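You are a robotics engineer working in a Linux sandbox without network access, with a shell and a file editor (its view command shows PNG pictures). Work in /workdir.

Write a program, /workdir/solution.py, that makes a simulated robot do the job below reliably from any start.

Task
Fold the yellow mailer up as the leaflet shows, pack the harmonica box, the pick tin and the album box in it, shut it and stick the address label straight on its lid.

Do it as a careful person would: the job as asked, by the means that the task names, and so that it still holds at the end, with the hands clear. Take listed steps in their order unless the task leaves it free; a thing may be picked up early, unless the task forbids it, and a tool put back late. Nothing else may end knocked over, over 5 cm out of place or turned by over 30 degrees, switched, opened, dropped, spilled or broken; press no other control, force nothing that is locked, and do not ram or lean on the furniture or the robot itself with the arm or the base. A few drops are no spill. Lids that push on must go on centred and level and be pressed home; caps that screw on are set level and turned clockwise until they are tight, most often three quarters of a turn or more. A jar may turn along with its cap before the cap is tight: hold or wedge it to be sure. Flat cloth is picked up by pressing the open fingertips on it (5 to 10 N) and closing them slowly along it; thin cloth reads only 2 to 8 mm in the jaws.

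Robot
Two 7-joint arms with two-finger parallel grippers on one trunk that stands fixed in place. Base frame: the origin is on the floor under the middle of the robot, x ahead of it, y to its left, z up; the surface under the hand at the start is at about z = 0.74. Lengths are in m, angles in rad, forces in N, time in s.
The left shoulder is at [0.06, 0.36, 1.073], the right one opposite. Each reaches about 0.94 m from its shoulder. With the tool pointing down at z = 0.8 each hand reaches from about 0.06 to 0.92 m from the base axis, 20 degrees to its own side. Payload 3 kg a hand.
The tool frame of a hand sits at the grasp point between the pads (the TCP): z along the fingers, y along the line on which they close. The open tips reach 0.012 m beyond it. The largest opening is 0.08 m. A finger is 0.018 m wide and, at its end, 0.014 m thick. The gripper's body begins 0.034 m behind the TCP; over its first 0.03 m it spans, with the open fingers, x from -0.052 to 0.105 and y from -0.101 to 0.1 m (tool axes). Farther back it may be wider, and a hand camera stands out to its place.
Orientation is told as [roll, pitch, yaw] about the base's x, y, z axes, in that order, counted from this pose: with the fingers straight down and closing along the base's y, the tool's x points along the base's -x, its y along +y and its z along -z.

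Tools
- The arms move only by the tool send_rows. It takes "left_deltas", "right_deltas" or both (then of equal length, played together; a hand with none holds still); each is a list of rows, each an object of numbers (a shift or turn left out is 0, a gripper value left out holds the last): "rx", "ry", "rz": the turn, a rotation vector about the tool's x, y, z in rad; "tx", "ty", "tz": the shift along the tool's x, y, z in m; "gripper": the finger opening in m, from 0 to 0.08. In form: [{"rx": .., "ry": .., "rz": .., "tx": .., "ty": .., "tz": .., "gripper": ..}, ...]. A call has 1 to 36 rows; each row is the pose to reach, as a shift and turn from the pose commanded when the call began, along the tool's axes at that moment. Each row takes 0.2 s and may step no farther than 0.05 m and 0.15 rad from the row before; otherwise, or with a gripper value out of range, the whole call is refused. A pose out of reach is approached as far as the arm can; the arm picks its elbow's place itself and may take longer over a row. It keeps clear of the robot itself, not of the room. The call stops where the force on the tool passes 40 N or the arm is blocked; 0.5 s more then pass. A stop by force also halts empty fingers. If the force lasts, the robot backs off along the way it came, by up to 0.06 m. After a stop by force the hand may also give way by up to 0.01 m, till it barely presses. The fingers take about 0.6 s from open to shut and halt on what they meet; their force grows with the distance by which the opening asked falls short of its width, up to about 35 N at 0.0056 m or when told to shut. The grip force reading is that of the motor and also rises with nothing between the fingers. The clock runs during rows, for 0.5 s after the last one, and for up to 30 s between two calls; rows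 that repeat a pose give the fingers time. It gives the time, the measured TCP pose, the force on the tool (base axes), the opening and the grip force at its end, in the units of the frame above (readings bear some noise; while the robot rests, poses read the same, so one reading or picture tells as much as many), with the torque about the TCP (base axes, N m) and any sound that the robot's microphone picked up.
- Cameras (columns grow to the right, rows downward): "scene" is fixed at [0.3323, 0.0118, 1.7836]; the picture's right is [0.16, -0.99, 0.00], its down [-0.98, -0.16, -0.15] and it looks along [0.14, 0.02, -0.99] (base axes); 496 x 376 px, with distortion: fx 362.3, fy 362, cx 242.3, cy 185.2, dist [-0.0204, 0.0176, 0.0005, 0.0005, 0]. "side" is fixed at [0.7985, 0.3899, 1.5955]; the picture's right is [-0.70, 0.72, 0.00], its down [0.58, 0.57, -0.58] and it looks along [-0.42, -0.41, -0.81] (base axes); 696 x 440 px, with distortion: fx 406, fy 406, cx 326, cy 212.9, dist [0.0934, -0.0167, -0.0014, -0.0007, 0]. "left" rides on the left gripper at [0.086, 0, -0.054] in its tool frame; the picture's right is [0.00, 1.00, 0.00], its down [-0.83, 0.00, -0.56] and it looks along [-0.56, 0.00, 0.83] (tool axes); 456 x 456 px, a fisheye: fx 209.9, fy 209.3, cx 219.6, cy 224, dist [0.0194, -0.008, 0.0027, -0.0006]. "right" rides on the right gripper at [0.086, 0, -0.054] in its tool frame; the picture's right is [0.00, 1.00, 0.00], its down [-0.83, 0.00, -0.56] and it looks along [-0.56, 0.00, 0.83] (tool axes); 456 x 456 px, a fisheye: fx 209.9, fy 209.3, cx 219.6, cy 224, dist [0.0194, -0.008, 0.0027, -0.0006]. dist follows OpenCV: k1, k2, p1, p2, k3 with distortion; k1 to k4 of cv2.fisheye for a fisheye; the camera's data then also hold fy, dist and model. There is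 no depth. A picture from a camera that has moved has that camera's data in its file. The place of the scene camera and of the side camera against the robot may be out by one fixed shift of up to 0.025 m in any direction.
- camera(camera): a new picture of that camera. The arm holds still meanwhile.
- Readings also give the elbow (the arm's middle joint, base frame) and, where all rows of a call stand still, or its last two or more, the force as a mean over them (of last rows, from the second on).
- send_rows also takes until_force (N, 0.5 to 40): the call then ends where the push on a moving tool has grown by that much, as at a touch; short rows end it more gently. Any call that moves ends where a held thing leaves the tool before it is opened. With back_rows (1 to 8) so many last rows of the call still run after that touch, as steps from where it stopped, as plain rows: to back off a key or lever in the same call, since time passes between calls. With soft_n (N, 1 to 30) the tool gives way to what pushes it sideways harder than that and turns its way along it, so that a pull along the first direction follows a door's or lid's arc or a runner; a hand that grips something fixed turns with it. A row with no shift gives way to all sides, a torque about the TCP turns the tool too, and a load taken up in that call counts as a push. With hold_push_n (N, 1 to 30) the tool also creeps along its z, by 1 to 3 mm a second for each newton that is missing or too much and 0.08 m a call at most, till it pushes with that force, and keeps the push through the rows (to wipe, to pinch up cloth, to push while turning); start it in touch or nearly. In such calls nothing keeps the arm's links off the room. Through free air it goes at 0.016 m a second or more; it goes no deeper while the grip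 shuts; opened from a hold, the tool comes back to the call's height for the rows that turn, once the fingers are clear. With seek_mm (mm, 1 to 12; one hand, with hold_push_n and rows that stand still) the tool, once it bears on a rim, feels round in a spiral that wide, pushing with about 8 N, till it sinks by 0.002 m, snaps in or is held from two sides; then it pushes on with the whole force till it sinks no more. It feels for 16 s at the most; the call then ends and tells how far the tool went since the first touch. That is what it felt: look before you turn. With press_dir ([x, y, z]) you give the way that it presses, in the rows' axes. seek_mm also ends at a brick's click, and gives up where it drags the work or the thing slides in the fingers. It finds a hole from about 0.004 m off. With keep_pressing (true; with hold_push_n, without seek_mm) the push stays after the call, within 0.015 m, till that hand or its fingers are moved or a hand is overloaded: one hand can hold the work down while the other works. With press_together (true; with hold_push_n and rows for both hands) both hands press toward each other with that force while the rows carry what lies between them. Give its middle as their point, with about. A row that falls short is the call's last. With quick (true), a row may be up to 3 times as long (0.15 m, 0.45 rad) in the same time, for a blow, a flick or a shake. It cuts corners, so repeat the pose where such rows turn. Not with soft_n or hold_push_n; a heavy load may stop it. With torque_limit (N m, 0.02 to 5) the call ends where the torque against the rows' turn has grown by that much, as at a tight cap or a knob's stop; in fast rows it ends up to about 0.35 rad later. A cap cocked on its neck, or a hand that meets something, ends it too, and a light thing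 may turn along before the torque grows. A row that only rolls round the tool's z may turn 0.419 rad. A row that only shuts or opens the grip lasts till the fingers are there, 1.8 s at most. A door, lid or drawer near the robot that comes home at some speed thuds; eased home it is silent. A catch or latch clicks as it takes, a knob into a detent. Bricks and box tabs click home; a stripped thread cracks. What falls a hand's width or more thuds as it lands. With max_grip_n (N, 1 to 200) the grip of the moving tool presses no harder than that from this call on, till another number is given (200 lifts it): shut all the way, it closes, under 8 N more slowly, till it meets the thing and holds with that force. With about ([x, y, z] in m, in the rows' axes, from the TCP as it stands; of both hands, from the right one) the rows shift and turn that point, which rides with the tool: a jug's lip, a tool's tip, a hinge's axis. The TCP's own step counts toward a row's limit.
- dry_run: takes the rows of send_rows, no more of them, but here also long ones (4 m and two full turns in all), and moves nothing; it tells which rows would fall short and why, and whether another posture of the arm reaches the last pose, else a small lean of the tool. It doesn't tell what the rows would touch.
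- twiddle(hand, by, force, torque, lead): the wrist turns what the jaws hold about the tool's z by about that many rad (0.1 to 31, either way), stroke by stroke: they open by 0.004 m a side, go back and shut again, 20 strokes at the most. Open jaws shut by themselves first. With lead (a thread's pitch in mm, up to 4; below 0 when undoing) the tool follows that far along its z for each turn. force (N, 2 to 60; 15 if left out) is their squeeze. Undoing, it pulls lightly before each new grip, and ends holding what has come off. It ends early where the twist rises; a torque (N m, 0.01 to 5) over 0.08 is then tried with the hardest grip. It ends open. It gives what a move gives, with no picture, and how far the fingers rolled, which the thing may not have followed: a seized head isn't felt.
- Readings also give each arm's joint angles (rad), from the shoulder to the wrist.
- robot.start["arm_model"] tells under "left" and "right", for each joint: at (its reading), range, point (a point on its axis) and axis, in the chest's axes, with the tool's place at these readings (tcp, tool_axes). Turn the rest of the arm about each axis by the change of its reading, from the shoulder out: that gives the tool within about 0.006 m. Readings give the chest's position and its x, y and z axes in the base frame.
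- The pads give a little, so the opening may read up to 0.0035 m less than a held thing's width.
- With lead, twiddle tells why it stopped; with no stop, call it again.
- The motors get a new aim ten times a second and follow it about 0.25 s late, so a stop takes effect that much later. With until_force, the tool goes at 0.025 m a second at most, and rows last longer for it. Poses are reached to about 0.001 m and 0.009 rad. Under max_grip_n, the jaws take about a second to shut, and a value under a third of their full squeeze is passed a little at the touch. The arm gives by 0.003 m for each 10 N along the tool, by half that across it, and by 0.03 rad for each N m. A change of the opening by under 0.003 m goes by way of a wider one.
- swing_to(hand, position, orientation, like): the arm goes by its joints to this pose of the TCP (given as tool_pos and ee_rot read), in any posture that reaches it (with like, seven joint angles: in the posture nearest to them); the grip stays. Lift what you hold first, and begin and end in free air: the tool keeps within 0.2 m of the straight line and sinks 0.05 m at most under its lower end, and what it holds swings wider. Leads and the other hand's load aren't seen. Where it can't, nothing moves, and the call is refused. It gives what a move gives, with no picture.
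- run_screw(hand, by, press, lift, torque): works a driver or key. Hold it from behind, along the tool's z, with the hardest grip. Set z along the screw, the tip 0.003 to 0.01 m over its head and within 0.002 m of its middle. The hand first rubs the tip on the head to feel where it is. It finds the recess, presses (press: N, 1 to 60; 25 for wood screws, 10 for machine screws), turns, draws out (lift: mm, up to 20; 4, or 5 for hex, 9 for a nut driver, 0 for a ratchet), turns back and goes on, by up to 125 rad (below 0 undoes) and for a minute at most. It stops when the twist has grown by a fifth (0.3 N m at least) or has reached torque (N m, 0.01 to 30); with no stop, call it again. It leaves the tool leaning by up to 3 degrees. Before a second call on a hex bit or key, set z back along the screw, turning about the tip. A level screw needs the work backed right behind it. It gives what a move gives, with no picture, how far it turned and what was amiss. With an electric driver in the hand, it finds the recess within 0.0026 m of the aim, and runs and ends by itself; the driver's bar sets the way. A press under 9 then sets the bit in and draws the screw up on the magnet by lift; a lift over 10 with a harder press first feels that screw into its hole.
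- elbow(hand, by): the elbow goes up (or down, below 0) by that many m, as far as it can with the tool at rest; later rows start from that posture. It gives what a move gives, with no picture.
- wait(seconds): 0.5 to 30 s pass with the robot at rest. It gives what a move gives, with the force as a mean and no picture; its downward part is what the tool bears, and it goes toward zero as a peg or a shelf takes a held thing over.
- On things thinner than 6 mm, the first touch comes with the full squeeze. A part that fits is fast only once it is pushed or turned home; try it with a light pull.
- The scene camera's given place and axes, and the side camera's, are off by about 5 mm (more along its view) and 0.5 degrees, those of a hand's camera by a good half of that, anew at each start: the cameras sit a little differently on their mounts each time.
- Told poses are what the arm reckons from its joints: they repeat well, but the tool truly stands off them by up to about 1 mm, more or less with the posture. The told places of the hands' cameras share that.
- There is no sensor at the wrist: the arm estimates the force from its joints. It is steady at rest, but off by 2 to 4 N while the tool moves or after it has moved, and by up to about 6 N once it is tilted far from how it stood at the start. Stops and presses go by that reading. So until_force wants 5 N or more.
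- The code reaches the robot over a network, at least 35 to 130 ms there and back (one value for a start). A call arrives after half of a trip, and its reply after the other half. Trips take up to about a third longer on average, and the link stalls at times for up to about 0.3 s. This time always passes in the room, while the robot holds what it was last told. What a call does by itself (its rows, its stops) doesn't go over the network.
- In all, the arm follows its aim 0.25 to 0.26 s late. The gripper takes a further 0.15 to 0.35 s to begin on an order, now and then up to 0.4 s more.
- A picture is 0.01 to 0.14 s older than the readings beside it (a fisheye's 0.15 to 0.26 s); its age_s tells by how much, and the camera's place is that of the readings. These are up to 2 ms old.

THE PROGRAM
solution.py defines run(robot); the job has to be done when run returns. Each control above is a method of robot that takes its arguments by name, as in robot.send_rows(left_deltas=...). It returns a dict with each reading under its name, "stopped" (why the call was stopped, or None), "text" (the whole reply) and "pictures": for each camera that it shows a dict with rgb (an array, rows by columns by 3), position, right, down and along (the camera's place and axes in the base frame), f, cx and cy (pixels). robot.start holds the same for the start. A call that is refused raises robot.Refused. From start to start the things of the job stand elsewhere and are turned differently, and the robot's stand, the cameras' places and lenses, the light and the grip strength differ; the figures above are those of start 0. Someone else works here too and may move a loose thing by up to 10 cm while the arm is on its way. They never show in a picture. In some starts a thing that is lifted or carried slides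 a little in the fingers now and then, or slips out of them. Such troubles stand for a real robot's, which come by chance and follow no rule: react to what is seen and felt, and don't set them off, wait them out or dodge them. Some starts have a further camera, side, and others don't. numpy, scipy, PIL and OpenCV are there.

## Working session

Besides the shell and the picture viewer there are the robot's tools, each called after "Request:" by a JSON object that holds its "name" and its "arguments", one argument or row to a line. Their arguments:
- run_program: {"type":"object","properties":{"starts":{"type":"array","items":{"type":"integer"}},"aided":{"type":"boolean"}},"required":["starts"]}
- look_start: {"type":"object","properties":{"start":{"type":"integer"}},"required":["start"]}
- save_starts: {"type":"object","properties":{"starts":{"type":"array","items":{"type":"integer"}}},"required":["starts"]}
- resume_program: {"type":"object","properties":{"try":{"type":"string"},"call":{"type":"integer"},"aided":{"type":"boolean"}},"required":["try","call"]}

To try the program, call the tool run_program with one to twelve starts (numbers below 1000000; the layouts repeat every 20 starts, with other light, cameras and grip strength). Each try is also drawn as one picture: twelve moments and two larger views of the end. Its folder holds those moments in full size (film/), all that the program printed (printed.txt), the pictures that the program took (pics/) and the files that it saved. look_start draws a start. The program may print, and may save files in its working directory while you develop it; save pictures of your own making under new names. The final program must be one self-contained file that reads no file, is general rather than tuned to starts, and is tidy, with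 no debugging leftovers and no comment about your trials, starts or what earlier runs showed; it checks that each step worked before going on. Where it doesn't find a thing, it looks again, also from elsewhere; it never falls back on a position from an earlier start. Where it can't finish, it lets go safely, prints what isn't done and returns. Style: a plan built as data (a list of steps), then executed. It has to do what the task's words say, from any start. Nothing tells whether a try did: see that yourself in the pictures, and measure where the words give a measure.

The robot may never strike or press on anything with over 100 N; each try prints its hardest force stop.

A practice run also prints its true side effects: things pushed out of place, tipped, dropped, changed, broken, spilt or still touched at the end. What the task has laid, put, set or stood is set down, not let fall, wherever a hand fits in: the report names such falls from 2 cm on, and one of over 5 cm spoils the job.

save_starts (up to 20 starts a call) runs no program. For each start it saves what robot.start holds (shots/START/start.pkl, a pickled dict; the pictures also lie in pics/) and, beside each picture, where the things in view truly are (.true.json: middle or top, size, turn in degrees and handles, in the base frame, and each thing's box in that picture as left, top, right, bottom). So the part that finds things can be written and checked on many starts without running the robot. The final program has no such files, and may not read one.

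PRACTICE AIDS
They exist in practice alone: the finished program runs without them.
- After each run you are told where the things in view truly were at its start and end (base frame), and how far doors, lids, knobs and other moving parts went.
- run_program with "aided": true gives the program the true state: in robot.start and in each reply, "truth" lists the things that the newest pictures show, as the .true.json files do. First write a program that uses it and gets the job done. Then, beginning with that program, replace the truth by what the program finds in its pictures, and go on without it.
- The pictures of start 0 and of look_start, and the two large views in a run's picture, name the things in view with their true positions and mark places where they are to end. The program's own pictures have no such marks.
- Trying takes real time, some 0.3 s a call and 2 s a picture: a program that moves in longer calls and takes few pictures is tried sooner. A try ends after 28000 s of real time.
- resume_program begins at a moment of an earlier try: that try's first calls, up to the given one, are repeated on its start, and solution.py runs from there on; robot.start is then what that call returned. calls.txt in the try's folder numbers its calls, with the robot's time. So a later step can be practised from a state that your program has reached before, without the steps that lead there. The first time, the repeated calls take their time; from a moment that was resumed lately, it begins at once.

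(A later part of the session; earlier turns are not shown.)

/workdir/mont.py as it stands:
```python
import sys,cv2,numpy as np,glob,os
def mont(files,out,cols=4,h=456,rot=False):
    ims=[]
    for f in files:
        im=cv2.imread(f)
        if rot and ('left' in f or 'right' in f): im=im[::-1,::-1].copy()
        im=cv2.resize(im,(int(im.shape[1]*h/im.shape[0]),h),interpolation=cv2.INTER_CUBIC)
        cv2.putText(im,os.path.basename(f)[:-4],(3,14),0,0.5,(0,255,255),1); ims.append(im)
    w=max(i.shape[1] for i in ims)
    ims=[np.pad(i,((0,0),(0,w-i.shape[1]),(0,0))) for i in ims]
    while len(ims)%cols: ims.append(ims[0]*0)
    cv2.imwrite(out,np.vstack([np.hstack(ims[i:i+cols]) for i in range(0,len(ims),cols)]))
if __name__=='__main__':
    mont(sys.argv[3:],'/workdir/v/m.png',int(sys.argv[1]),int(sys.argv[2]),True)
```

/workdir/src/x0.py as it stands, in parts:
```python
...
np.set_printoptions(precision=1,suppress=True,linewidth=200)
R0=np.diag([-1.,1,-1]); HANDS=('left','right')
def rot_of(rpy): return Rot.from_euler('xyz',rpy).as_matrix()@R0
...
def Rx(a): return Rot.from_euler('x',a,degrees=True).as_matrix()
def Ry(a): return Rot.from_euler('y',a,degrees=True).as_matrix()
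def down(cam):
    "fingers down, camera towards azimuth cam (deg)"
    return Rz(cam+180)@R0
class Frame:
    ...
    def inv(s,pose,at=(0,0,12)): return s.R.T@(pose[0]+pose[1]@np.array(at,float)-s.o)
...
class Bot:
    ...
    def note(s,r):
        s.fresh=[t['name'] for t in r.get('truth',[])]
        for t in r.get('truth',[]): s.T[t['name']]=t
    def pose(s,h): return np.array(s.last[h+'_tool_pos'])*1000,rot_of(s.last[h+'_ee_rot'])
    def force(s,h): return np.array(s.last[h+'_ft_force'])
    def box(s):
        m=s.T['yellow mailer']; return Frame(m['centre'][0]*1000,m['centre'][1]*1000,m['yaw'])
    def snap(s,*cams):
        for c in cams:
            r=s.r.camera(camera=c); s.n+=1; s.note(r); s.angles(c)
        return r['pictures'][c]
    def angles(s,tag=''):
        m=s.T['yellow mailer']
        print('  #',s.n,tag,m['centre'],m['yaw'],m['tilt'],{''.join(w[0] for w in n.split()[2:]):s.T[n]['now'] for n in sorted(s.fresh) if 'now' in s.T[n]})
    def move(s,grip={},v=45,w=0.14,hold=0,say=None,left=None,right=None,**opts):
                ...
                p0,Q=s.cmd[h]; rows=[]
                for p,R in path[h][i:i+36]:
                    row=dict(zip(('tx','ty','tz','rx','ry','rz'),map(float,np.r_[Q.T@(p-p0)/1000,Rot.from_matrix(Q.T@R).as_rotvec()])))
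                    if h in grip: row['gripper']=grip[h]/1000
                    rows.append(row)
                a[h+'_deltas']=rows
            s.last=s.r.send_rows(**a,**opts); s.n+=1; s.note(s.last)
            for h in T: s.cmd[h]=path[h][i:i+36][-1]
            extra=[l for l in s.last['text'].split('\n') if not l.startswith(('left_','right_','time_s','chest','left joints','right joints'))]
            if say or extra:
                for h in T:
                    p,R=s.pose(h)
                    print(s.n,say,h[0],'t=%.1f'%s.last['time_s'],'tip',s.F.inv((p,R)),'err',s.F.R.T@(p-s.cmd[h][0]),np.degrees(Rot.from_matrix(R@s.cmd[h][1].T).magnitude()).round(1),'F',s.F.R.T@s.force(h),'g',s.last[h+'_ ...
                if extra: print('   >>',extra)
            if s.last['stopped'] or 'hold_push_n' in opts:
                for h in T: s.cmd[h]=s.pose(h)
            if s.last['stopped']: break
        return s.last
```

View /workdir/v/m.png

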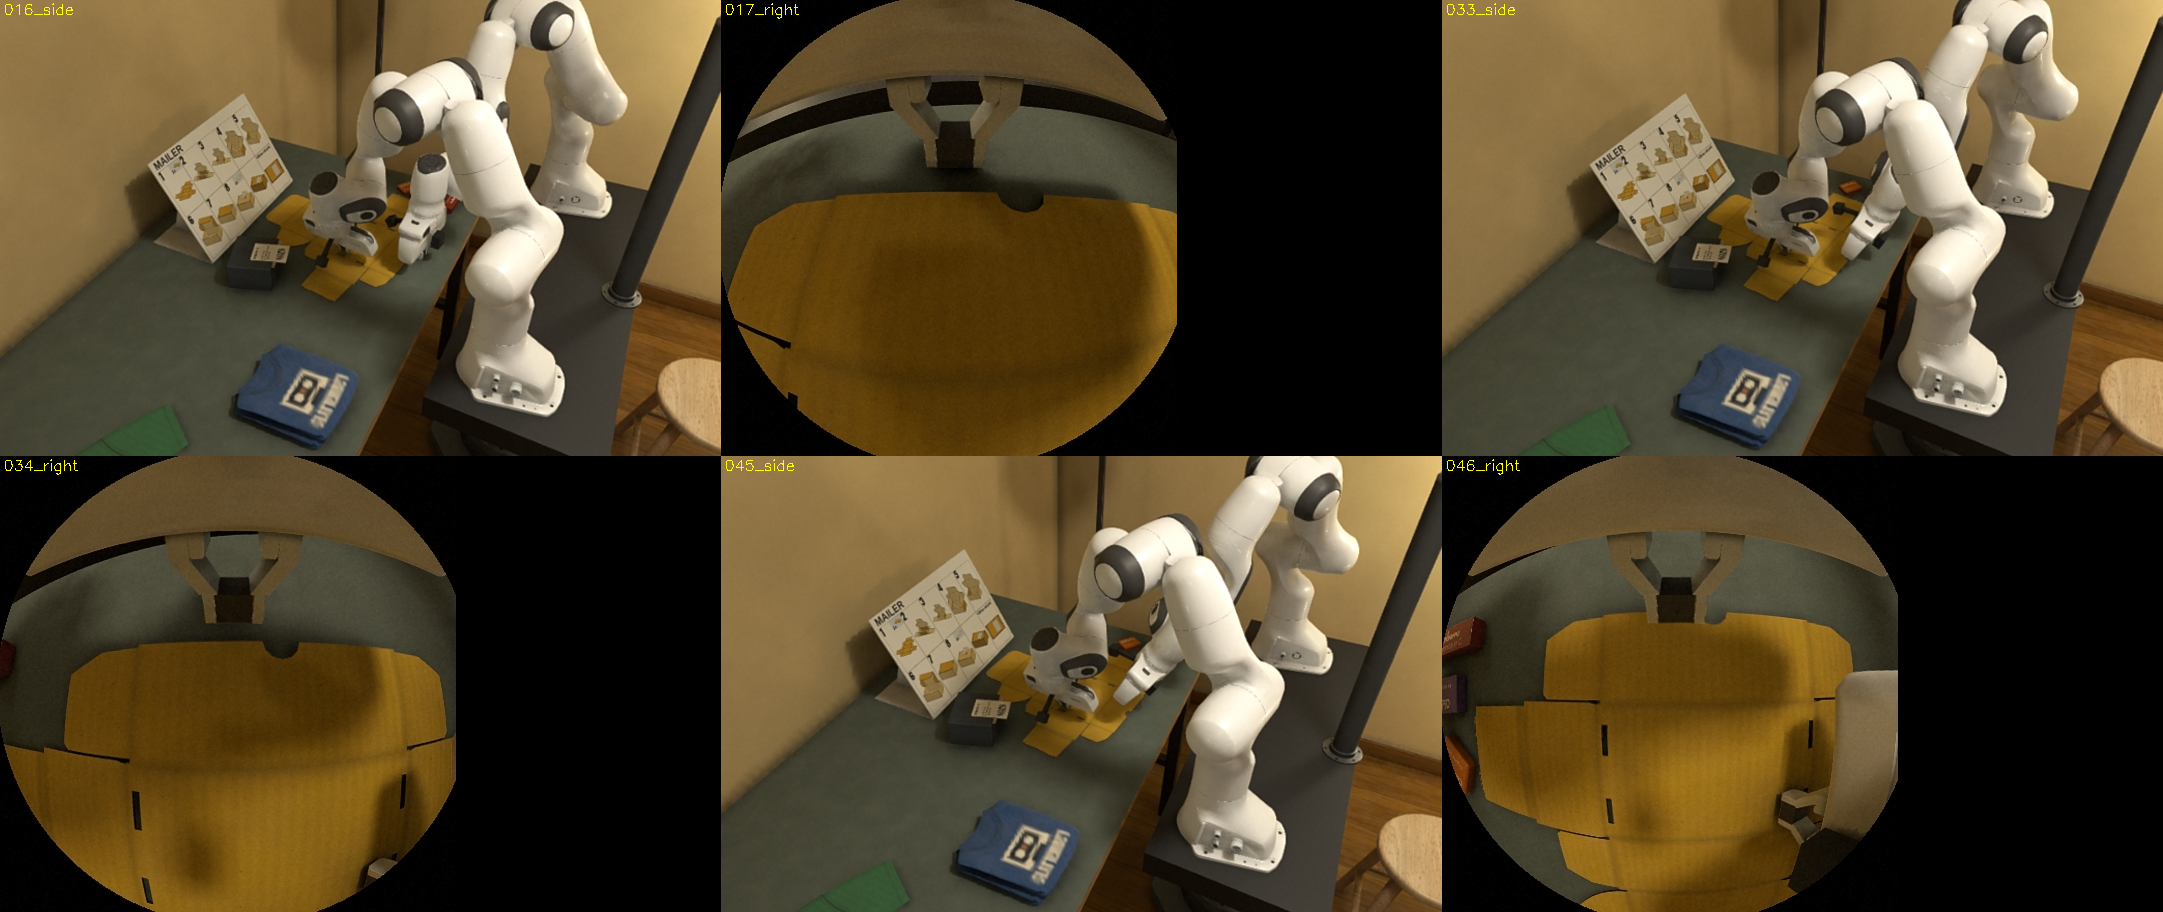

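```bash
cd /workdir; python3 - <<'E'
s=open('src/x0.py').read()
s=s.replace("R0=np.diag","_log=open('log.txt','w')\nimport builtins\ndef print(*a): builtins.print(*a,file=_log,flush=True)\nR0=np.diag",1)
s=s.replace("if 'now' in s.T[n]})","if abs(s.T[n].get('now',0))>0.05})")
s=s.replace("if extra: print('   >>',extra)","if extra: print('   >>',str(extra)[:110] if 'as much as was asked' not in str(extra) else 'touch')")
open('src/x0.py','w').write(s)
E
cat > last.sh <<'E'
#!/bin/bash
ls -d /workdir/runs/* | tail -${1:-1} | head -1
E
chmod +x last.sh
cat src/x0.py > solution.py; cat >> solution.py <<'E'
def run(robot):
    b=Bot(robot); B=b.F=b.box(); b.angles()
    H=Ry(-20)@down(180); L=down(90)
    b.move(left=B((-20,40,150),H),right=B((200,-145,200),down(0)),grip={'left':60,'right':0})
    b.move(left=B((-20,40,12),H),right=B((25,-150,100),L))
    b.move(right=B((25,-142,6),L))
    b.move(right=B((25,-142,-8),L),say='touch',v=2,until_force=5)
    z=B.inv(b.cmd['right'])[2]+0.2
    b.move(left=B((-20,40,-8),H),say='touch',v=2,until_force=5)
    b.move(left=b.cmd['left'],say='press',hold=6,hold_push_n=20,keep_pressing=True,press_dir=list(b.cmd['left'][1].T@[0,0,-1]))
    b.snap('right')
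    for y in range(-137,-130):
        b.move(right=B((25,y,z),L),say='in',v=3); print('     L',B.inv(b.pose('left')),B.R.T@b.force('left'))
    b.angles()
    for a in [2,4,7,10,15,20,25,30,40,50,60]:
        t=np.radians(a); r=65.5-a*0.03
        b.move(right=B((25,-56.5-r*np.cos(t),z+r*np.sin(t)),Rx(np.clip(a-4,0,30))@L,at=(9,0,12)),say='arc%d'%a,v=3); b.angles()
    b.snap('side','right')
    L2=Rx(30)@L
    for y in (-75,-55,-35,-15):
        b.move(right=B((25,y,50),L2,at=(9,0,12)),say='push',v=10,hold=2); b.angles()
        b.move(right=B((25,-140,50),L2,at=(9,0,12)),say='back',v=20,hold=2); b.angles()
        b.note(robot.wait(seconds=5)); b.angles()
        b.move(right=[B((25,-140,6),L2,at=(9,0,12)),B((25,-100,8),L2,at=(9,0,12))],v=20)
    b.snap('side','right')
E
```

```text
(no output)
```

Request:
{"name": "run_program", "arguments": {
  "starts": [9],
  "aided": true
}}

```text
start 9: the program ran to its end; ended at 77 s after 45 calls; force stops 6, the hardest at 40 N; side effects: order box is still touched; order box back is still touched; picture: runs/004_start9/film.png
truly, at the start (base frame, m): yellow mailer middle [0.471, 0.091, 0.742], turned -97.0 degrees; harmonica box middle [0.318, -0.183, 0.75], turned 88.0 degrees; yellow mailer inside top [0.475, 0.09, 0.743], turned -97.0 degrees; pick tin middle [0.459, -0.188, 0.748], turned -125.0 degrees; album box middle [0.38, -0.203, 0.748], turned -91.0 degrees; address label middle [0.638, 0.314, 0.815], turned -70.0 degrees; yellow mailer left wall top middle [0.492, 0.252, 0.742], turned to -0.0 degrees (shut 90.0, open 0.0); yellow mailer left inner wall middle [0.496, 0.29, 0.742], turned to -0.0 degrees (shut 90.0, open 0.0); yellow mailer left outer wall middle [0.487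, 0.214, 0.742], turned to 0.0 degrees (shut 90.0, open 0.0); yellow mailer right inner wall middle [0.446, -0.109, 0.742], turned to -0.0 degrees (shut 90.0, open 0.0); yellow mailer left back ear middle [0.575, 0.189, 0.742], turned to -0.0 degrees (shut 90.0, open 0.0); yellow mailer right back ear middle [0.548, -0.03, 0.742], turned to -0.0 degrees (shut 90.0, open 0.0); label feeder middle [0.674, 0.327, 0.777], turned -70.0 degrees; yellow mailer right lid wing middle [0.639, -0.035, 0.742], turned to -0.0 degrees (shut 90.0, open 0.0); yellow mailer right wall top middle [0.451, -0.071, 0.742], turned to -0.0 degrees (shut 90.0, open 0.0); yellow mailer left front ear middle [0.395, 0.211, 0.742], turned to -0.0 degrees (shut 90.0, open 0.0)
truly, at the end (base frame, m): yellow mailer middle [0.476, 0.09, 0.741], turned -97.0 degrees; harmonica box middle [0.318, -0.183, 0.75], turned 88.0 degrees; yellow mailer inside top [0.48, 0.089, 0.743], turned -97.0 degrees; pick tin middle [0.459, -0.188, 0.748], turned -125.0 degrees; album box middle [0.38, -0.203, 0.748], turned -91.0 degrees; address label middle [0.638, 0.314, 0.815], turned -70.0 degrees; yellow mailer back wall middle [0.568, 0.079, 0.741], turned to 0.0 degrees (shut 90.0, open 0.0); yellow mailer front wall middle [0.385, 0.101, 0.742], turned to 0.1 degrees (shut 90.0, open 0.0); yellow mailer left back ear middle [0.579, 0.189, 0.742], turned to 0.0 degrees (shut 90.0, open 0.0); yellow mailer left outer wall middle [0.491, 0.213, 0.742], turned to 0.0 degrees (shut 90.0, open 0.0); yellow mailer right front ear middle [0.373, -0.009, 0.742], turned to -0.0 degrees (shut 90.0, open 0.0); yellow mailer left wall top middle [0.495, 0.252, 0.742], turned to -0.0 degrees (shut 90.0, open 0.0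); yellow mailer right back ear middle [0.553, -0.03, 0.742], turned to 0.0 degrees (shut 90.0, open 0.0); yellow mailer lid middle [0.657, 0.069, 0.741], turned to -0.0 degrees (shut 90.0, open 0.0); yellow mailer left front ear middle [0.399, 0.21, 0.742], turned to 0.0 degrees (shut 90.0, open 0.0); yellow mailer right outer wall middle [0.462, -0.033, 0.742], turned to 0.0 degrees (shut 90.0, open 0.0)
truly, parts that move: yellow mailer left wall top turns from 90 (shut) to 0 (open) degrees: -0 at the start, -0 to -0 on the way, -0 at the end; yellow mailer left inner wall turns from 90 (shut) to 0 (open) degrees: -0 at the start, -0 to -0 on the way, -0 at the end; yellow mailer left outer wall turns from 90 (shut) to 0 (open) degrees: 0 at the start, 0 to 0 on the way, 0 at the end; yellow mailer right inner wall turns from 90 (shut) to 0 (open) degrees: -0 at the start, -0 to -0 on the way, -0 at the end; yellow mailer left back ear turns from 90 (shut) to 0 (open) degrees: -0 at the start, -0 to -0 on the way, 0 at the end; yellow mailer right back ear turns from 90 (shut) to 0 (open) degrees: -0 at the start, -0 to -0 on the way, 0 at the end; yellow mailer right lid wing turns from 90 (shut) to 0 (open) degrees: -0 at the start, -0 to -0 on the way, -0 at the end; yellow mailer right wall top turns from 90 (shut) to 0 (open) degrees: -0 at the start, -0 to -0 on the way, -0 at the end
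```

```bash
cd /workdir; cat $(./last.sh)/log.txt;  python3 mont.py 4 350 $(ls $(./last.sh)/pics/*.png | tail -4)
```

```text
  # 0  [0.471, 0.091, 0.742] -97.0 0 {}
4 touch r t=8.9 tip [  25.6 -141.3    0.2] err [0.6 0.7 8.2] 0.1 F [-1.4 -0.3 -0.3] g 0.0
   >> ['stops so far: 1, the hardest at 40 N', 'stopped in row 5 (right hand): the force on the tool passed its limi
5 touch l t=10.6 tip [-20.1  40.1   6.2] err [-0.1  0.1 14.2] 0.1 F [0.7 1.1 1.1] g 0.06
   >> touch
6 press l t=12.6 tip [-20.1  40.1   5.8] err [ 0.   0.  -0.4] 0.1 F [-0.6 -5.  21.2] g 0.06
   >> ['stops so far: 1, the hardest at 40 N']
  # 7 right [0.471, 0.091, 0.741] -97.0 0 {}
8 in r t=13.6 tip [  25.4 -137.5    0.7] err [ 0.4 -0.5  0.3] 0.1 F [ 0.2 -0.2 -1.6] g 0.0
   >> ['stops so far: 1, the hardest at 40 N']
     L [-20.1  40.2   5.8] [-0.3 -4.8 17.8]
9 in r t=14.4 tip [  24.8 -135.9    1.1] err [-0.2  0.1  0.7] 0.1 F [ 0.2 -0.9 -1. ] g 0.0
   >> ['stops so far: 1, the hardest at 40 N']
     L [-20.1  40.2   5.8] [-0.2 -5.9 21.3]
10 in r t=15.2 tip [  24.8 -135.9    1. ] err [-0.2 -0.9  0.6] 0.1 F [ 0.2 -2.2 -0.4] g 0.0
   >> ['stops so far: 1, the hardest at 40 N']
     L [-20.1  40.2   5.8] [-0.2 -4.7 18.5]
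11 in r t=15.9 tip [  25.  -135.6    0.7] err [ 0.  -1.6  0.3] 0.1 F [ 0.1 -3.1 -0.8] g 0.0
   >> ['stops so far: 1, the hardest at 40 N']
     L [-20.   40.4   5.8] [-0.2 -5.  19.4]
12 in r t=16.7 tip [  24.9 -135.3    0.7] err [-0.1 -2.3  0.3] 0.1 F [ 1.2 -4.5  0.4] g 0.0
   >> ['stops so far: 1, the hardest at 40 N']
     L [-20.1  40.9   5.8] [ 0.5 -4.5 20.5]
13 in r t=17.6 tip [  25.3 -133.6    0.4] err [ 0.3 -1.6  0. ] 0.2 F [-0.3 -0.5 -0.7] g 0.0
   >> ['stops so far: 2, the hardest at 40 N', 'stopped in row 1 (left hand): the force on the tool passed its limit
     L [-20.3  41.2   6.2] [1.2 0.4 0.9]
14 in r t=18.4 tip [  24.6 -132.3    0.7] err [-0.4 -1.3  0.3] 0.1 F [-0.3 -1.2 -1. ] g 0.0
   >> ['stops so far: 2, the hardest at 40 N']
     L [-20.5  41.4   6.2] [-0.2  0.7  1.9]
  # 14  [0.475, 0.09, 0.741] -97.0 0 {}
15 arc2 r t=19.1 tip [  24.3 -132.     2.6] err [-0.6 -1.1 -0.1] 0.1 F [-0.4 -0.1 -2.3] g 0.0
   >> ['stops so far: 2, the hardest at 40 N']
  # 15  [0.475, 0.09, 0.741] -97.0 0 {'fw': 0.1}
16 arc4 r t=19.9 tip [  24.8 -131.8    4.9] err [-0.2 -1.  -0.1] 0.1 F [-0.8 -0.2 -2.2] g 0.0
   >> ['stops so far: 2, the hardest at 40 N']
  # 16  [0.475, 0.09, 0.741] -97.0 0 {'fw': 0.1}
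17 arc7 r t=20.7 tip [  25.1 -131.4    7.5] err [ 0.2 -1.  -0.4] 0.4 F [-1.8  0.1 -1.5] g 0.0
   >> ['stops so far: 2, the hardest at 40 N']
  # 17  [0.475, 0.09, 0.741] -97.0 0 {'fw': 0.1}
18 arc10 r t=21.4 tip [  24.6 -130.    11.2] err [-0.4 -0.3  0.4] 0.3 F [-1.7  0.4 -1.8] g 0.0
   >> ['stops so far: 2, the hardest at 40 N']
  # 18  [0.475, 0.09, 0.741] -97.0 0 {'fw': 0.1}
19 arc15 r t=22.4 tip [  25.3 -128.8   15.6] err [ 0.4 -0.6  0.1] 0.3 F [-1.  -0.6 -2.8] g 0.0
   >> ['stops so far: 2, the hardest at 40 N']
  # 19  [0.475, 0.09, 0.741] -97.0 0 {'fw': 0.1}
20 arc20 r t=23.3 tip [  24.8 -126.2   19.8] err [-0.2 -0.1 -0.4] 0.1 F [-0.3  0.5 -2.1] g 0.0
   >> ['stops so far: 2, the hardest at 40 N']
  # 20  [0.475, 0.09, 0.741] -97.0 0 {'fw': 0.1}
21 arc25 r t=24.3 tip [  24.4 -124.    24.8] err [-0.6 -0.4  0.3] 0.2 F [-0.   0.2 -1.9] g 0.0
   >> ['stops so far: 2, the hardest at 40 N']
  # 21  [0.475, 0.09, 0.741] -97.0 0 {'fw': 0.1}
22 arc30 r t=25.3 tip [  24.4 -121.3   28.4] err [-0.5 -0.7 -0.3] 0.4 F [ 0.3 -0.3 -2.5] g 0.0
   >> ['stops so far: 2, the hardest at 40 N']
  # 22  [0.476, 0.09, 0.741] -97.0 0 {'fw': 0.1}
23 arc40 r t=26.6 tip [  24.7 -114.3   37.4] err [-0.3 -0.7  0.2] 0.5 F [-0.7 -0.4 -2. ] g 0.0
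   >> ['stops so far: 2, the hardest at 40 N']
  # 23  [0.476, 0.09, 0.741] -97.0 0 {'fw': 0.1}
24 arc50 r t=28.0 tip [  24.8 -106.2   45.5] err [-0.3 -0.7  0.6] 0.4 F [-0.7 -1.4 -1.9] g 0.0
   >> ['stops so far: 2, the hardest at 40 N']
  # 24  [0.476, 0.09, 0.741] -97.0 0 {'fw': 0.1}
25 arc60 r t=29.4 tip [ 24.3 -96.4  50.8] err [-0.8 -0.2 -0.3] 0.4 F [-0.6 -0.8 -2. ] g 0.0
   >> ['stops so far: 2, the hardest at 40 N']
  # 25  [0.476, 0.09, 0.741] -97.0 0 {'fw': 0.1}
  # 26 side [0.476, 0.09, 0.741] -97.0 0 {'fw': 0.1}
  # 27 right [0.476, 0.09, 0.741] -97.0 0 {'fw': 0.1}
28 push r t=30.9 tip [ 23.9 -83.7  45.2] err [-1.1 -0.9 -0.3] 0.5 F [-0.  -1.6 -1.4] g 0.0
   >> ['stops so far: 2, the hardest at 40 N']
  # 28  [0.476, 0.09, 0.741] -97.0 0 {'fw': 0.1}
29 back r t=32.6 tip [  24.7 -148.8   45.3] err [-0.3 -0.9 -0.2] 0.5 F [ 0.2  0.9 -0.4] g 0.0
   >> ['stops so far: 2, the hardest at 40 N']
  # 29  [0.476, 0.09, 0.741] -97.0 0 {'fw': 0.1}
  # 29  [0.476, 0.09, 0.741] -97.0 0 {'fw': 0.1}
30 None r t=39.6 tip [  25.4 -148.2    4.4] err [  0.4 -40.4   0.9] 0.4 F [1.6 1.7 3.2] g 0.0
   >> ['stops so far: 3, the hardest at 40 N', 'stopped in row 5 (right hand): the force on the tool passed its limi
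31 push r t=42.6 tip [ 24.1 -62.7  45.3] err [-1.   0.1 -0.2] 0.4 F [ 0.5 -1.1 -1.9] g 0.0
   >> ['stops so far: 3, the hardest at 40 N']
  # 31  [0.476, 0.09, 0.741] -97.0 0 {'fw': 0.1}
32 back r t=44.5 tip [  24.2 -147.9   45.3] err [-0.8 -0.  -0.2] 0.4 F [ 0.6  1.8 -1.5] g 0.0
   >> ['stops so far: 3, the hardest at 40 N']
  # 32  [0.476, 0.09, 0.741] -97.0 0 {'fw': 0.1}
  # 32  [0.476, 0.09, 0.741] -97.0 0 {'fw': 0.1}
33 None r t=51.6 tip [  24.3 -141.4    4.6] err [ -0.8 -33.6   1.1] 0.4 F [ 1.2  3.4 -1.1] g 0.0
   >> ['stops so far: 4, the hardest at 40 N', 'stopped in row 5 (right hand): the force on the tool passed its limi
34 push r t=54.8 tip [ 23.6 -48.5  44.7] err [-1.3 -5.7 -0.8] 1.0 F [ 1.4 -6.  -3.9] g 0.0
   >> ['stops so far: 4, the hardest at 40 N']
  # 34  [0.476, 0.09, 0.741] -97.0 0 {'fw': 0.1}
35 back r t=56.9 tip [  24.9 -152.4   45.3] err [-0.  -4.6 -0.2] 0.2 F [-0.7  1.1 -1.3] g 0.0
   >> ['stops so far: 4, the hardest at 40 N']
  # 35  [0.476, 0.09, 0.741] -97.0 0 {'fw': 0.1}
  # 35  [0.476, 0.09, 0.741] -97.0 0 {'fw': 0.1}
36 None r t=63.9 tip [  25.3 -151.8    4.7] err [  0.3 -44.    1.2] 0.2 F [ 0.6 -0.9 -0.6] g 0.0
   >> ['stops so far: 5, the hardest at 40 N', 'stopped in row 5 (right hand): the force on the tool passed its limi
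37 push r t=67.2 tip [ 21.2 -38.4  43.1] err [ -3.5 -15.7  -2.5] 3.2 F [  1.4 -18.4  -4. ] g 0.0
   >> ['right hand out of reach, approached as far as the arm can: row 14 (row 14: the arm would meet the other arm;
  # 37  [0.476, 0.09, 0.741] -97.0 0 {'fw': 0.1}
38 back r t=69.6 tip [  24.5 -154.8   43.2] err [-0.5 -7.  -2.3] 0.1 F [ 1.2  1.1 -1.3] g 0.0
   >> ['stops so far: 5, the hardest at 40 N']
  # 38  [0.476, 0.09, 0.741] -97.0 0 {'fw': 0.1}
  # 38  [0.476, 0.09, 0.741] -97.0 0 {'fw': 0.1}
39 None r t=76.6 tip [  25.  -154.8    4.3] err [ -0.  -47.    0.8] 0.1 F [-0.4  1.  -0.6] g 0.0
   >> ['stops so far: 6, the hardest at 40 N', 'stopped in row 5 (right hand): the force on the tool passed its limi
  # 40 side [0.476, 0.09, 0.741] -97.0 0 {'fw': 0.1}
  # 41 right [0.476, 0.09, 0.741] -97.0 0 {'fw': 0.1}
```

```bash
cd /workdir; sed -i "s/'left joints','right joints'))\]/'left joints','right joints','stops so far'))]/; s/str(extra)\[:110\]/str(extra)[:260]/" src/x0.py
cat src/x0.py > solution.py; cat >> solution.py <<'E'
def run(robot):
    b=Bot(robot); B=b.F=b.box(); b.angles()
    H=Ry(-20)@down(180); L=down(90)
    b.move(left=B((-20,40,150),H),right=B((200,-145,200),down(0)),grip={'left':60,'right':0})
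    b.move(left=B((-20,40,12),H),right=B((25,-150,100),L))
    b.move(right=B((25,-142,6),L))
    for z in (2,1,0,-0.5,-1,-1.5,-2,-3,-4,-4,-2,0,0.5):
        b.move(right=B((25,-142,z),L),say='z%s'%z,v=1,hold=2)
    for z in (8,6,5,4,3,2,1,1):
        b.move(left=B((-20,40,z),H),say='z%s'%z,v=1,hold=2)
    for y in range(-137,-126,1):
        b.move(right=B((25,y,0.3),L),say='in',v=1,hold=2); print('     L',B.inv(b.pose('left')),B.R.T@b.force('left'),b.T['yellow mailer']['centre'])
    for a in [1,2,4,7,10,15,20,25,30,40]:
        t=np.radians(a); r=61.5-a*0.03
        b.move(right=B((25,-56.5-r*np.cos(t),.3+r*np.sin(t)),Rx(np.clip(a-4,0,30))@L,at=(9,0,12)),say='arc%d'%a,v=2); b.angles()
    b.snap('right')
E
```

```text
(no output)
```

Request:
{"name": "run_program", "arguments": {
  "starts": [9],
  "aided": true
}}

```text
start 9: the program ran to its end; ended at 59 s after 46 calls; force stops 0; side effects: order box is still touched; order box back is still touched; picture: runs/005_start9/film.png
truly, at the start (base frame, m): yellow mailer middle [0.471, 0.091, 0.742], turned -97.0 degrees; harmonica box middle [0.318, -0.183, 0.75], turned 88.0 degrees; yellow mailer inside top [0.475, 0.09, 0.743], turned -97.0 degrees; pick tin middle [0.459, -0.188, 0.748], turned -125.0 degrees; album box middle [0.38, -0.203, 0.748], turned -91.0 degrees; address label middle [0.638, 0.314, 0.815], turned -70.0 degrees; yellow mailer left wall top middle [0.492, 0.252, 0.742], turned to -0.0 degrees (shut 90.0, open 0.0); yellow mailer left inner wall middle [0.496, 0.29, 0.742], turned to -0.0 degrees (shut 90.0, open 0.0); yellow mailer left outer wall middle [0.487, 0.214, 0.742], turned to 0.0 degrees (shut 90.0, open 0.0); yellow mailer right inner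 wall middle [0.446, -0.109, 0.742], turned to -0.0 degrees (shut 90.0, open 0.0); yellow mailer left back ear middle [0.575, 0.189, 0.742], turned to -0.0 degrees (shut 90.0, open 0.0); yellow mailer right back ear middle [0.548, -0.03, 0.742], turned to -0.0 degrees (shut 90.0, open 0.0); label feeder middle [0.674, 0.327, 0.777], turned -70.0 degrees; yellow mailer right lid wing middle [0.639, -0.035, 0.742], turned to -0.0 degrees (shut 90.0, open 0.0); yellow mailer right wall top middle [0.451, -0.071, 0.742], turned to -0.0 degrees (shut 90.0, open 0.0); yellow mailer left front ear middle [0.395, 0.211, 0.742], turned to -0.0 degrees (shut 90.0, open 0.0)
truly, at the end (base frame, m): yellow mailer middle [0.48, 0.09, 0.741], turned -96.0 degrees; harmonica box middle [0.318, -0.183, 0.75], turned 88.0 degrees; yellow mailer inside top [0.484, 0.09, 0.743], turned -96.0 degrees; pick tin middle [0.459, -0.188, 0.748], turned -125.0 degrees; album box middle [0.38, -0.203, 0.748], turned -91.0 degrees; address label middle [0.638, 0.314, 0.815], turned -70.0 degrees; yellow mailer front wall middle [0.389, 0.1, 0.741], turned to 0.0 degrees (shut 90.0, open 0.0); yellow mailer back wall middle [0.571, 0.081, 0.741], turned to 0.0 degrees (shut 90.0, open 0.0); yellow mailer right front ear middle [0.378, -0.01, 0.742], turned to 0.0 degrees (shut 90.0, open 0.0); yellow mailer left back ear middle [0.581, 0.191, 0.742], turned to 0.0 degrees (shut 90.0, open 0.0); yellow mailer left outer wall middle [0.492, 0.214, 0.742], turned to 0.0 degrees (shut 90.0, open 0.0); yellow mailer left front ear middle [0.401, 0.209, 0.742], turned to 0.0 degrees (shut 90.0, open 0.0); yellow mailer left wall top middle [0.496, 0.252, 0.742], turned to -0.0 degrees (shut 90.0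, open 0.0); yellow mailer right back ear middle [0.559, -0.029, 0.742], turned to 0.0 degrees (shut 90.0, open 0.0); yellow mailer lid middle [0.661, 0.072, 0.741], turned to -0.0 degrees (shut 90.0, open 0.0); yellow mailer right outer wall middle [0.467, -0.033, 0.742], turned to 0.0 degrees (shut 90.0, open 0.0)
truly, parts that move: yellow mailer left wall top turns from 90 (shut) to 0 (open) degrees: -0 at the start, -0 to -0 on the way, -0 at the end; yellow mailer left inner wall turns from 90 (shut) to 0 (open) degrees: -0 at the start, -0 to -0 on the way, -0 at the end; yellow mailer left outer wall turns from 90 (shut) to 0 (open) degrees: 0 at the start, 0 to 0 on the way, 0 at the end; yellow mailer right inner wall turns from 90 (shut) to 0 (open) degrees: -0 at the start, -0 to -0 on the way, -0 at the end; yellow mailer left back ear turns from 90 (shut) to 0 (open) degrees: -0 at the start, -0 to -0 on the way, 0 at the end; yellow mailer right back ear turns from 90 (shut) to 0 (open) degrees: -0 at the start, -0 to -0 on the way, 0 at the end; yellow mailer right lid wing turns from 90 (shut) to 0 (open) degrees: -0 at the start, -0 to -0 on the way, -0 at the end; yellow mailer right wall top turns from 90 (shut) to 0 (open) degrees: -0 at the start, -0 to -0 on the way, -0 at the end
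```

```bash
cd /workdir; cat $(./last.sh)/log.txt
```

```text
  # 0  [0.471, 0.091, 0.742] -97.0 0 {}
4 z2 r t=9.3 tip [  25.2 -141.1    2.1] err [0.2 0.9 0.1] 0.1 F [-0.5 -0.7  0.1] g 0.0
5 z1 r t=10.4 tip [  25.4 -141.1    0.8] err [ 0.4  0.9 -0.2] 0.1 F [-0.7 -0.1 -0.2] g 0.0
6 z0 r t=11.6 tip [  25.3 -141.2    0.2] err [0.3 0.8 0.2] 0.1 F [-0.3  0.1 -0.4] g 0.0
7 z-0.5 r t=12.8 tip [  25.3 -141.2    0.2] err [0.3 0.8 0.7] 0.1 F [ 0.3 -0.4  2. ] g 0.0
8 z-1 r t=14.0 tip [  25.3 -141.2    0.2] err [0.3 0.8 1.2] 0.1 F [ 0.5 -0.4  1.9] g 0.0
9 z-1.5 r t=15.2 tip [  25.3 -141.2    0.2] err [0.3 0.8 1.7] 0.1 F [ 1.4 -0.6  4.4] g 0.0
10 z-2 r t=16.3 tip [  25.3 -141.2    0.2] err [0.3 0.8 2.2] 0.1 F [ 1.3 -0.6  4.5] g 0.0
11 z-3 r t=17.5 tip [  25.3 -141.2    0.2] err [0.3 0.8 3.2] 0.1 F [ 2.3 -1.1  7. ] g 0.0
12 z-4 r t=18.6 tip [  25.3 -141.2    0.2] err [0.3 0.8 4.2] 0.1 F [ 3.3 -1.4  9.5] g 0.0
13 z-4 r t=19.8 tip [  25.3 -141.2    0.2] err [0.3 0.8 4.2] 0.1 F [ 3.2 -1.5  9.6] g 0.0
14 z-2 r t=21.2 tip [  25.2 -141.2    0.2] err [0.2 0.8 2.2] 0.1 F [ 1.4 -0.4  4.7] g 0.0
15 z0 r t=22.5 tip [  25.3 -141.3    0.2] err [0.3 0.7 0.2] 0.1 F [-0.4  0.1 -1.2] g 0.0
16 z0.5 r t=23.7 tip [  25.3 -141.2    0.2] err [ 0.3  0.8 -0.3] 0.1 F [-0.2  0.1 -1.3] g 0.0
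17 z8 l t=25.5 tip [-19.9  40.    7.9] err [ 0.1 -0.  -0.1] 0.1 F [-0.1 -0.  -0.6] g 0.06
18 z6 l t=26.8 tip [-20.   40.1   6. ] err [0.  0.1 0. ] 0.1 F [ 0.1 -0.8  0.9] g 0.06
19 z5 l t=28.0 tip [-20.   40.1   6. ] err [0.  0.1 1. ] 0.1 F [ 0.  -1.1  3. ] g 0.06
20 z4 l t=29.1 tip [-20.   40.1   5.9] err [0.  0.1 1.9] 0.1 F [-0.4 -1.8  5.6] g 0.06
21 z3 l t=30.3 tip [-20.   40.1   5.9] err [0.  0.1 2.9] 0.2 F [-0.2 -2.8  8.1] g 0.06
22 z2 l t=31.5 tip [-20.   40.1   5.8] err [0.  0.1 3.8] 0.2 F [-0.2 -3.2 10.9] g 0.06
23 z1 l t=32.6 tip [-19.9  40.1   5.8] err [0.1 0.1 4.8] 0.2 F [-0.4 -3.9 13.4] g 0.06
24 z1 l t=33.8 tip [-19.9  40.1   5.8] err [0.1 0.1 4.8] 0.2 F [-0.5 -4.2 13.5] g 0.06
25 in r t=36.0 tip [  25.1 -137.2    0.6] err [ 0.1 -0.2  0.3] 0.1 F [-0.4 -1.2 -1. ] g 0.0
     L [-19.9  40.2   5.8] [-0.5 -4.3 13.3] [0.471, 0.091, 0.741]
26 in r t=37.1 tip [  25.4 -135.8    0. ] err [ 0.4  0.2 -0.3] 0.1 F [-0.6 -3.5 -1.2] g 0.0
     L [-19.9  40.2   5.8] [-0.5 -3.9 13.5] [0.471, 0.091, 0.741]
27 in r t=38.5 tip [  25.6 -135.3    0.1] err [ 0.6 -0.3 -0.2] 0.1 F [-0.2 -5.  -1.2] g 0.0
     L [-19.9  40.6   5.8] [-0.8 -2.9 12.9] [0.472, 0.091, 0.741]
28 in r t=39.6 tip [  25.2 -134.7    0.1] err [ 0.2 -0.6 -0.2] 0.1 F [ 0.8 -6.4 -0.7] g 0.0
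     L [-20.3  40.8   5.9] [-1.7 -1.4 11.7] [0.473, 0.091, 0.741]
29 in r t=40.8 tip [  25.  -134.3    0.1] err [-0.1 -1.3 -0.2] 0.2 F [ 1.  -7.6 -0.6] g 0.0
     L [-20.2  41.1   5.9] [-1.8 -0.4 11.5] [0.473, 0.091, 0.741]
30 in r t=42.2 tip [  25.1 -133.7    0.2] err [ 0.1 -1.6 -0.1] 0.1 F [ 0.5 -8.3 -0.2] g 0.0
     L [-20.4  41.7   5.9] [-1.2 -0.1 10.9] [0.474, 0.091, 0.741]
31 in r t=43.3 tip [  25.4 -133.1    0.2] err [ 0.4 -2.1 -0.1] 0.2 F [ 0.4 -8.7 -0.1] g 0.0
     L [-20.4  41.9   5.9] [-1.   0.5 10.7] [0.474, 0.09, 0.741]
32 in r t=44.5 tip [  25.5 -132.     0.2] err [ 0.5 -2.  -0.1] 0.3 F [ 1.8 -9.5  0.2] g 0.0
     L [-20.3  42.2   5.9] [-1.3  2.1  9.6] [0.475, 0.09, 0.741]
33 in r t=45.9 tip [  25.4 -131.1    0.3] err [ 0.4 -2.1  0. ] 0.3 F [  1.9 -10.4   0.1] g 0.0
     L [-20.4  42.3   5.9] [-1.6  2.1 10. ] [0.476, 0.091, 0.741]
34 in r t=47.0 tip [  25.7 -130.2   -0.1] err [ 0.7 -2.1 -0.4] 0.3 F [ 1.9 -9.4 -0.1] g 0.0
     L [-20.5  42.2   5.9] [-1.   2.3  9.4] [0.477, 0.091, 0.741]
35 in r t=48.2 tip [  25.7 -128.8    0. ] err [ 0.7 -1.7 -0.3] 0.3 F [ 1.6 -8.   0.2] g 0.0
     L [-20.5  41.8   5.9] [-1.8  3.4  9.9] [0.478, 0.091, 0.741]
36 arc1 r t=49.0 tip [  25.7 -128.8    0.4] err [ 0.7 -1.8 -1. ] 0.3 F [ 1.2 -7.7 -1.8] g 0.0
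  # 36  [0.478, 0.091, 0.741] -96.0 0 {'fw': 0.4}
37 arc2 r t=49.7 tip [  25.7 -128.6    2.1] err [ 0.7 -1.6 -0.3] 0.3 F [ 1.3 -7.1 -2.2] g 0.0
  # 37  [0.478, 0.091, 0.741] -96.0 0 {'fw': 1.6}
38 arc4 r t=50.7 tip [  25.7 -128.3    3.4] err [ 0.7 -1.5 -1.2] 0.3 F [ 1.2 -6.7 -2.7] g 0.0
  # 38  [0.479, 0.091, 0.741] -96.0 0 {'fw': 2.8}
39 arc7 r t=51.6 tip [  25.6 -127.3    6.4] err [ 0.6 -1.  -0.9] 0.5 F [ 1.3 -5.4 -3.2] g 0.0
  # 39  [0.479, 0.09, 0.741] -96.0 0 {'fw': 5.0}
40 arc10 r t=52.6 tip [  25.  -125.9   10.1] err [-0.  -0.2  0.1] 0.2 F [-0.5 -1.1 -2.3] g 0.0
  # 40  [0.48, 0.09, 0.741] -96.0 0 {}
41 arc15 r t=53.7 tip [  25.3 -123.6   14.8] err [0.2 0.7 0.4] 0.2 F [ 0.1 -0.3 -1.2] g 0.0
  # 41  [0.48, 0.09, 0.741] -96.0 0 {}
42 arc20 r t=54.9 tip [  24.9 -121.3   19.1] err [-0.1  1.1  0.4] 0.2 F [ 0.2 -0.7 -1.8] g 0.0
  # 42  [0.48, 0.09, 0.741] -96.0 0 {}
43 arc25 r t=56.1 tip [  24.8 -119.    22.3] err [-0.2  1.  -0.5] 0.1 F [-0.2  0.2 -0.8] g 0.0
  # 43  [0.48, 0.09, 0.741] -96.0 0 {}
44 arc30 r t=57.0 tip [  25.  -116.3   26.2] err [ 0.   0.8 -0.4] 0.2 F [-0.6  0.  -1.3] g 0.0
  # 44  [0.48, 0.09, 0.741] -96.0 0 {}
45 arc40 r t=58.6 tip [  25.1 -109.4   34.7] err [0.1 1.1 0.1] 0.3 F [-0.3 -1.  -0.7] g 0.0
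  # 45  [0.48, 0.09, 0.741] -96.0 0 {}
  # 46 right [0.48, 0.09, 0.741] -96.0 0 {}
```

```bash
cd /workdir
cat src/x0.py > solution.py; cat >> solution.py <<'E'
def run(robot):
    b=Bot(robot); B=b.F=b.box(); b.angles()
    H=Ry(-25)@down(180); L=down(90)
    H=Rx(-25)@down(-90)
    b.move(left=B((0,100,150),H),right=B((200,-145,200),down(0)),grip={'left':60,'right':0})
    b.move(left=B((0,100,12),H),right=B((25,-150,100),L))
    b.move(right=B((25,-142,6),L))
    b.move(right=B((25,-142,0.5),L),left=B((0,100,1),H),v=1,say='press')
    P=[B((25,-130,0.5),L)]
    for a in range(3,46,3):
        t=np.radians(a); r=64.5-min(a,30)*0.25
        P.append(B((25,-56.5+(71-r)-71*np.cos(t),.5+71*np.sin(t)),Rx(np.clip((a-12)*1.5,0,40))@L,at=(9,0,12)))
    b.move(right=P,say='arc',v=4); b.angles()
    b.snap('right'); B=b.F=b.box()
    L2=Rx(40)@L
    for y in (-95,-75,-55,-35,-15):
        b.move(right=B((25,y,45),L2,at=(9,0,12)),say='push',v=10,hold=2); b.angles()
        b.move(right=B((25,-140,45),L2,at=(9,0,12)),say='back',v=20,hold=2); b.angles()
        b.note(robot.wait(seconds=5)); b.angles()
        b.move(right=[B((25,-140,16),L2,at=(9,0,12)),B((25,-105,16),L2,at=(9,0,12))],v=20)
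    b.snap('side','right')
E
```

```text
(no output)
```

Request:
{"name": "run_program", "arguments": {
  "starts": [9],
  "aided": true
}}

```text
start 9: the program ran to its end; ended at 70 s after 28 calls; force stops 0; side effects: order box back is still touched; picture: runs/006_start9/film.png
truly, at the start (base frame, m): yellow mailer middle [0.471, 0.091, 0.742], turned -97.0 degrees; harmonica box middle [0.318, -0.183, 0.75], turned 88.0 degrees; yellow mailer inside top [0.475, 0.09, 0.743], turned -97.0 degrees; pick tin middle [0.459, -0.188, 0.748], turned -125.0 degrees; album box middle [0.38, -0.203, 0.748], turned -91.0 degrees; address label middle [0.638, 0.314, 0.815], turned -70.0 degrees; yellow mailer left wall top middle [0.492, 0.252, 0.742], turned to -0.0 degrees (shut 90.0, open 0.0); yellow mailer left inner wall middle [0.496, 0.29, 0.742], turned to -0.0 degrees (shut 90.0, open 0.0); yellow mailer left outer wall middle [0.487, 0.214, 0.742], turned to 0.0 degrees (shut 90.0, open 0.0); yellow mailer right inner wall middle [0.446, -0.109, 0.742], turned to -0.0 degrees (shut 90.0, open 0.0); yellow mailer left back ear middle [0.575, 0.189, 0.742], turned to -0.0 degrees (shut 90.0, open 0.0); yellow mailer right back ear middle [0.548, -0.03, 0.742], turned to -0.0 degrees (shut 90.0, open 0.0); label feeder middle [0.674, 0.327, 0.777], turned -70.0 degrees; yellow mailer right lid wing middle [0.639, -0.035, 0.742], turned to -0.0 degrees (shut 90.0, open 0.0); yellow mailer right wall top middle [0.451, -0.071, 0.742], turned to -0.0 degrees (shut 90.0, open 0.0); yellow mailer left front ear middle [0.395, 0.211, 0.742], turned to -0.0 degrees (shut 90.0, open 0.0)
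truly, at the end (base frame, m): yellow mailer middle [0.476, 0.09, 0.742], turned -97.0 degrees; harmonica box middle [0.318, -0.183, 0.75], turned 88.0 degrees; yellow mailer inside top [0.48, 0.089, 0.743], turned -97.0 degrees; pick tin middle [0.459, -0.188, 0.748], turned -125.0 degrees; album box middle [0.38, -0.203, 0.748], turned -91.0 degrees; address label middle [0.638, 0.314, 0.815], turned -70.0 degrees; yellow mailer back wall middle [0.568, 0.079, 0.741], turned to -0.0 degrees (shut 90.0, open 0.0); yellow mailer front wall middle [0.385, 0.101, 0.742], turned to 0.4 degrees (shut 90.0, open 0.0); yellow mailer lid middle [0.657, 0.068, 0.742], turned to 0.1 degrees (shut 90.0, open 0.0); yellow mailer right front ear middle [0.373, -0.008, 0.742], turned to -0.0 degrees (shut 90.0, open 0.0); yellow mailer left back ear middle [0.579, 0.188, 0.742], turned to 0.1 degrees (shut 90.0, open 0.0); yellow mailer right back ear middle [0.553, -0.031, 0.742], turned to 0.2 degrees (shut 90.0, open 0.0); yellow mailer left lid wing middle [0.669, 0.17, 0.742], turned to 0.1 degrees (shut 90.0, open 0.0); yellow mailer right lid wing middle [0.644, -0.035, 0.742], turned to 0.1 degrees (shut 90.0, open 0.0); yellow mailer left front ear middle [0.4, 0.21, 0.742], turned to -0.0 degrees (shut 90.0, open 0.0); yellow mailer right outer wall middle [0.461, -0.033, 0.742], turned to 0.0 degrees (shut 90.0, open 0.0)
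truly, parts that move: yellow mailer left wall top turns from 90 (shut) to 0 (open) degrees: -0 at the start, -0 to -0 on the way, -0 at the end; yellow mailer left inner wall turns from 90 (shut) to 0 (open) degrees: -0 at the start, -0 to -0 on the way, -0 at the end; yellow mailer left outer wall turns from 90 (shut) to 0 (open) degrees: 0 at the start, 0 to 0.1 on the way, 0 at the end; yellow mailer right inner wall turns from 90 (shut) to 0 (open) degrees: -0 at the start, -0 to -0 on the way, -0 at the end; yellow mailer left back ear turns from 90 (shut) to 0 (open) degrees: -0 at the start, -0 to 0.1 on the way, 0.1 at the end; yellow mailer right back ear turns from 90 (shut) to 0 (open) degrees: -0 at the start, -0 to 0.2 on the way, 0.2 at the end; yellow mailer right lid wing turns from 90 (shut) to 0 (open) degrees: -0 at the start, -0 to 0.1 on the way, 0.1 at the end; yellow mailer right wall top turns from 90 (shut) to 0 (open) degrees: -0 at the start, -0 to -0 on the way, -0 at the end
```

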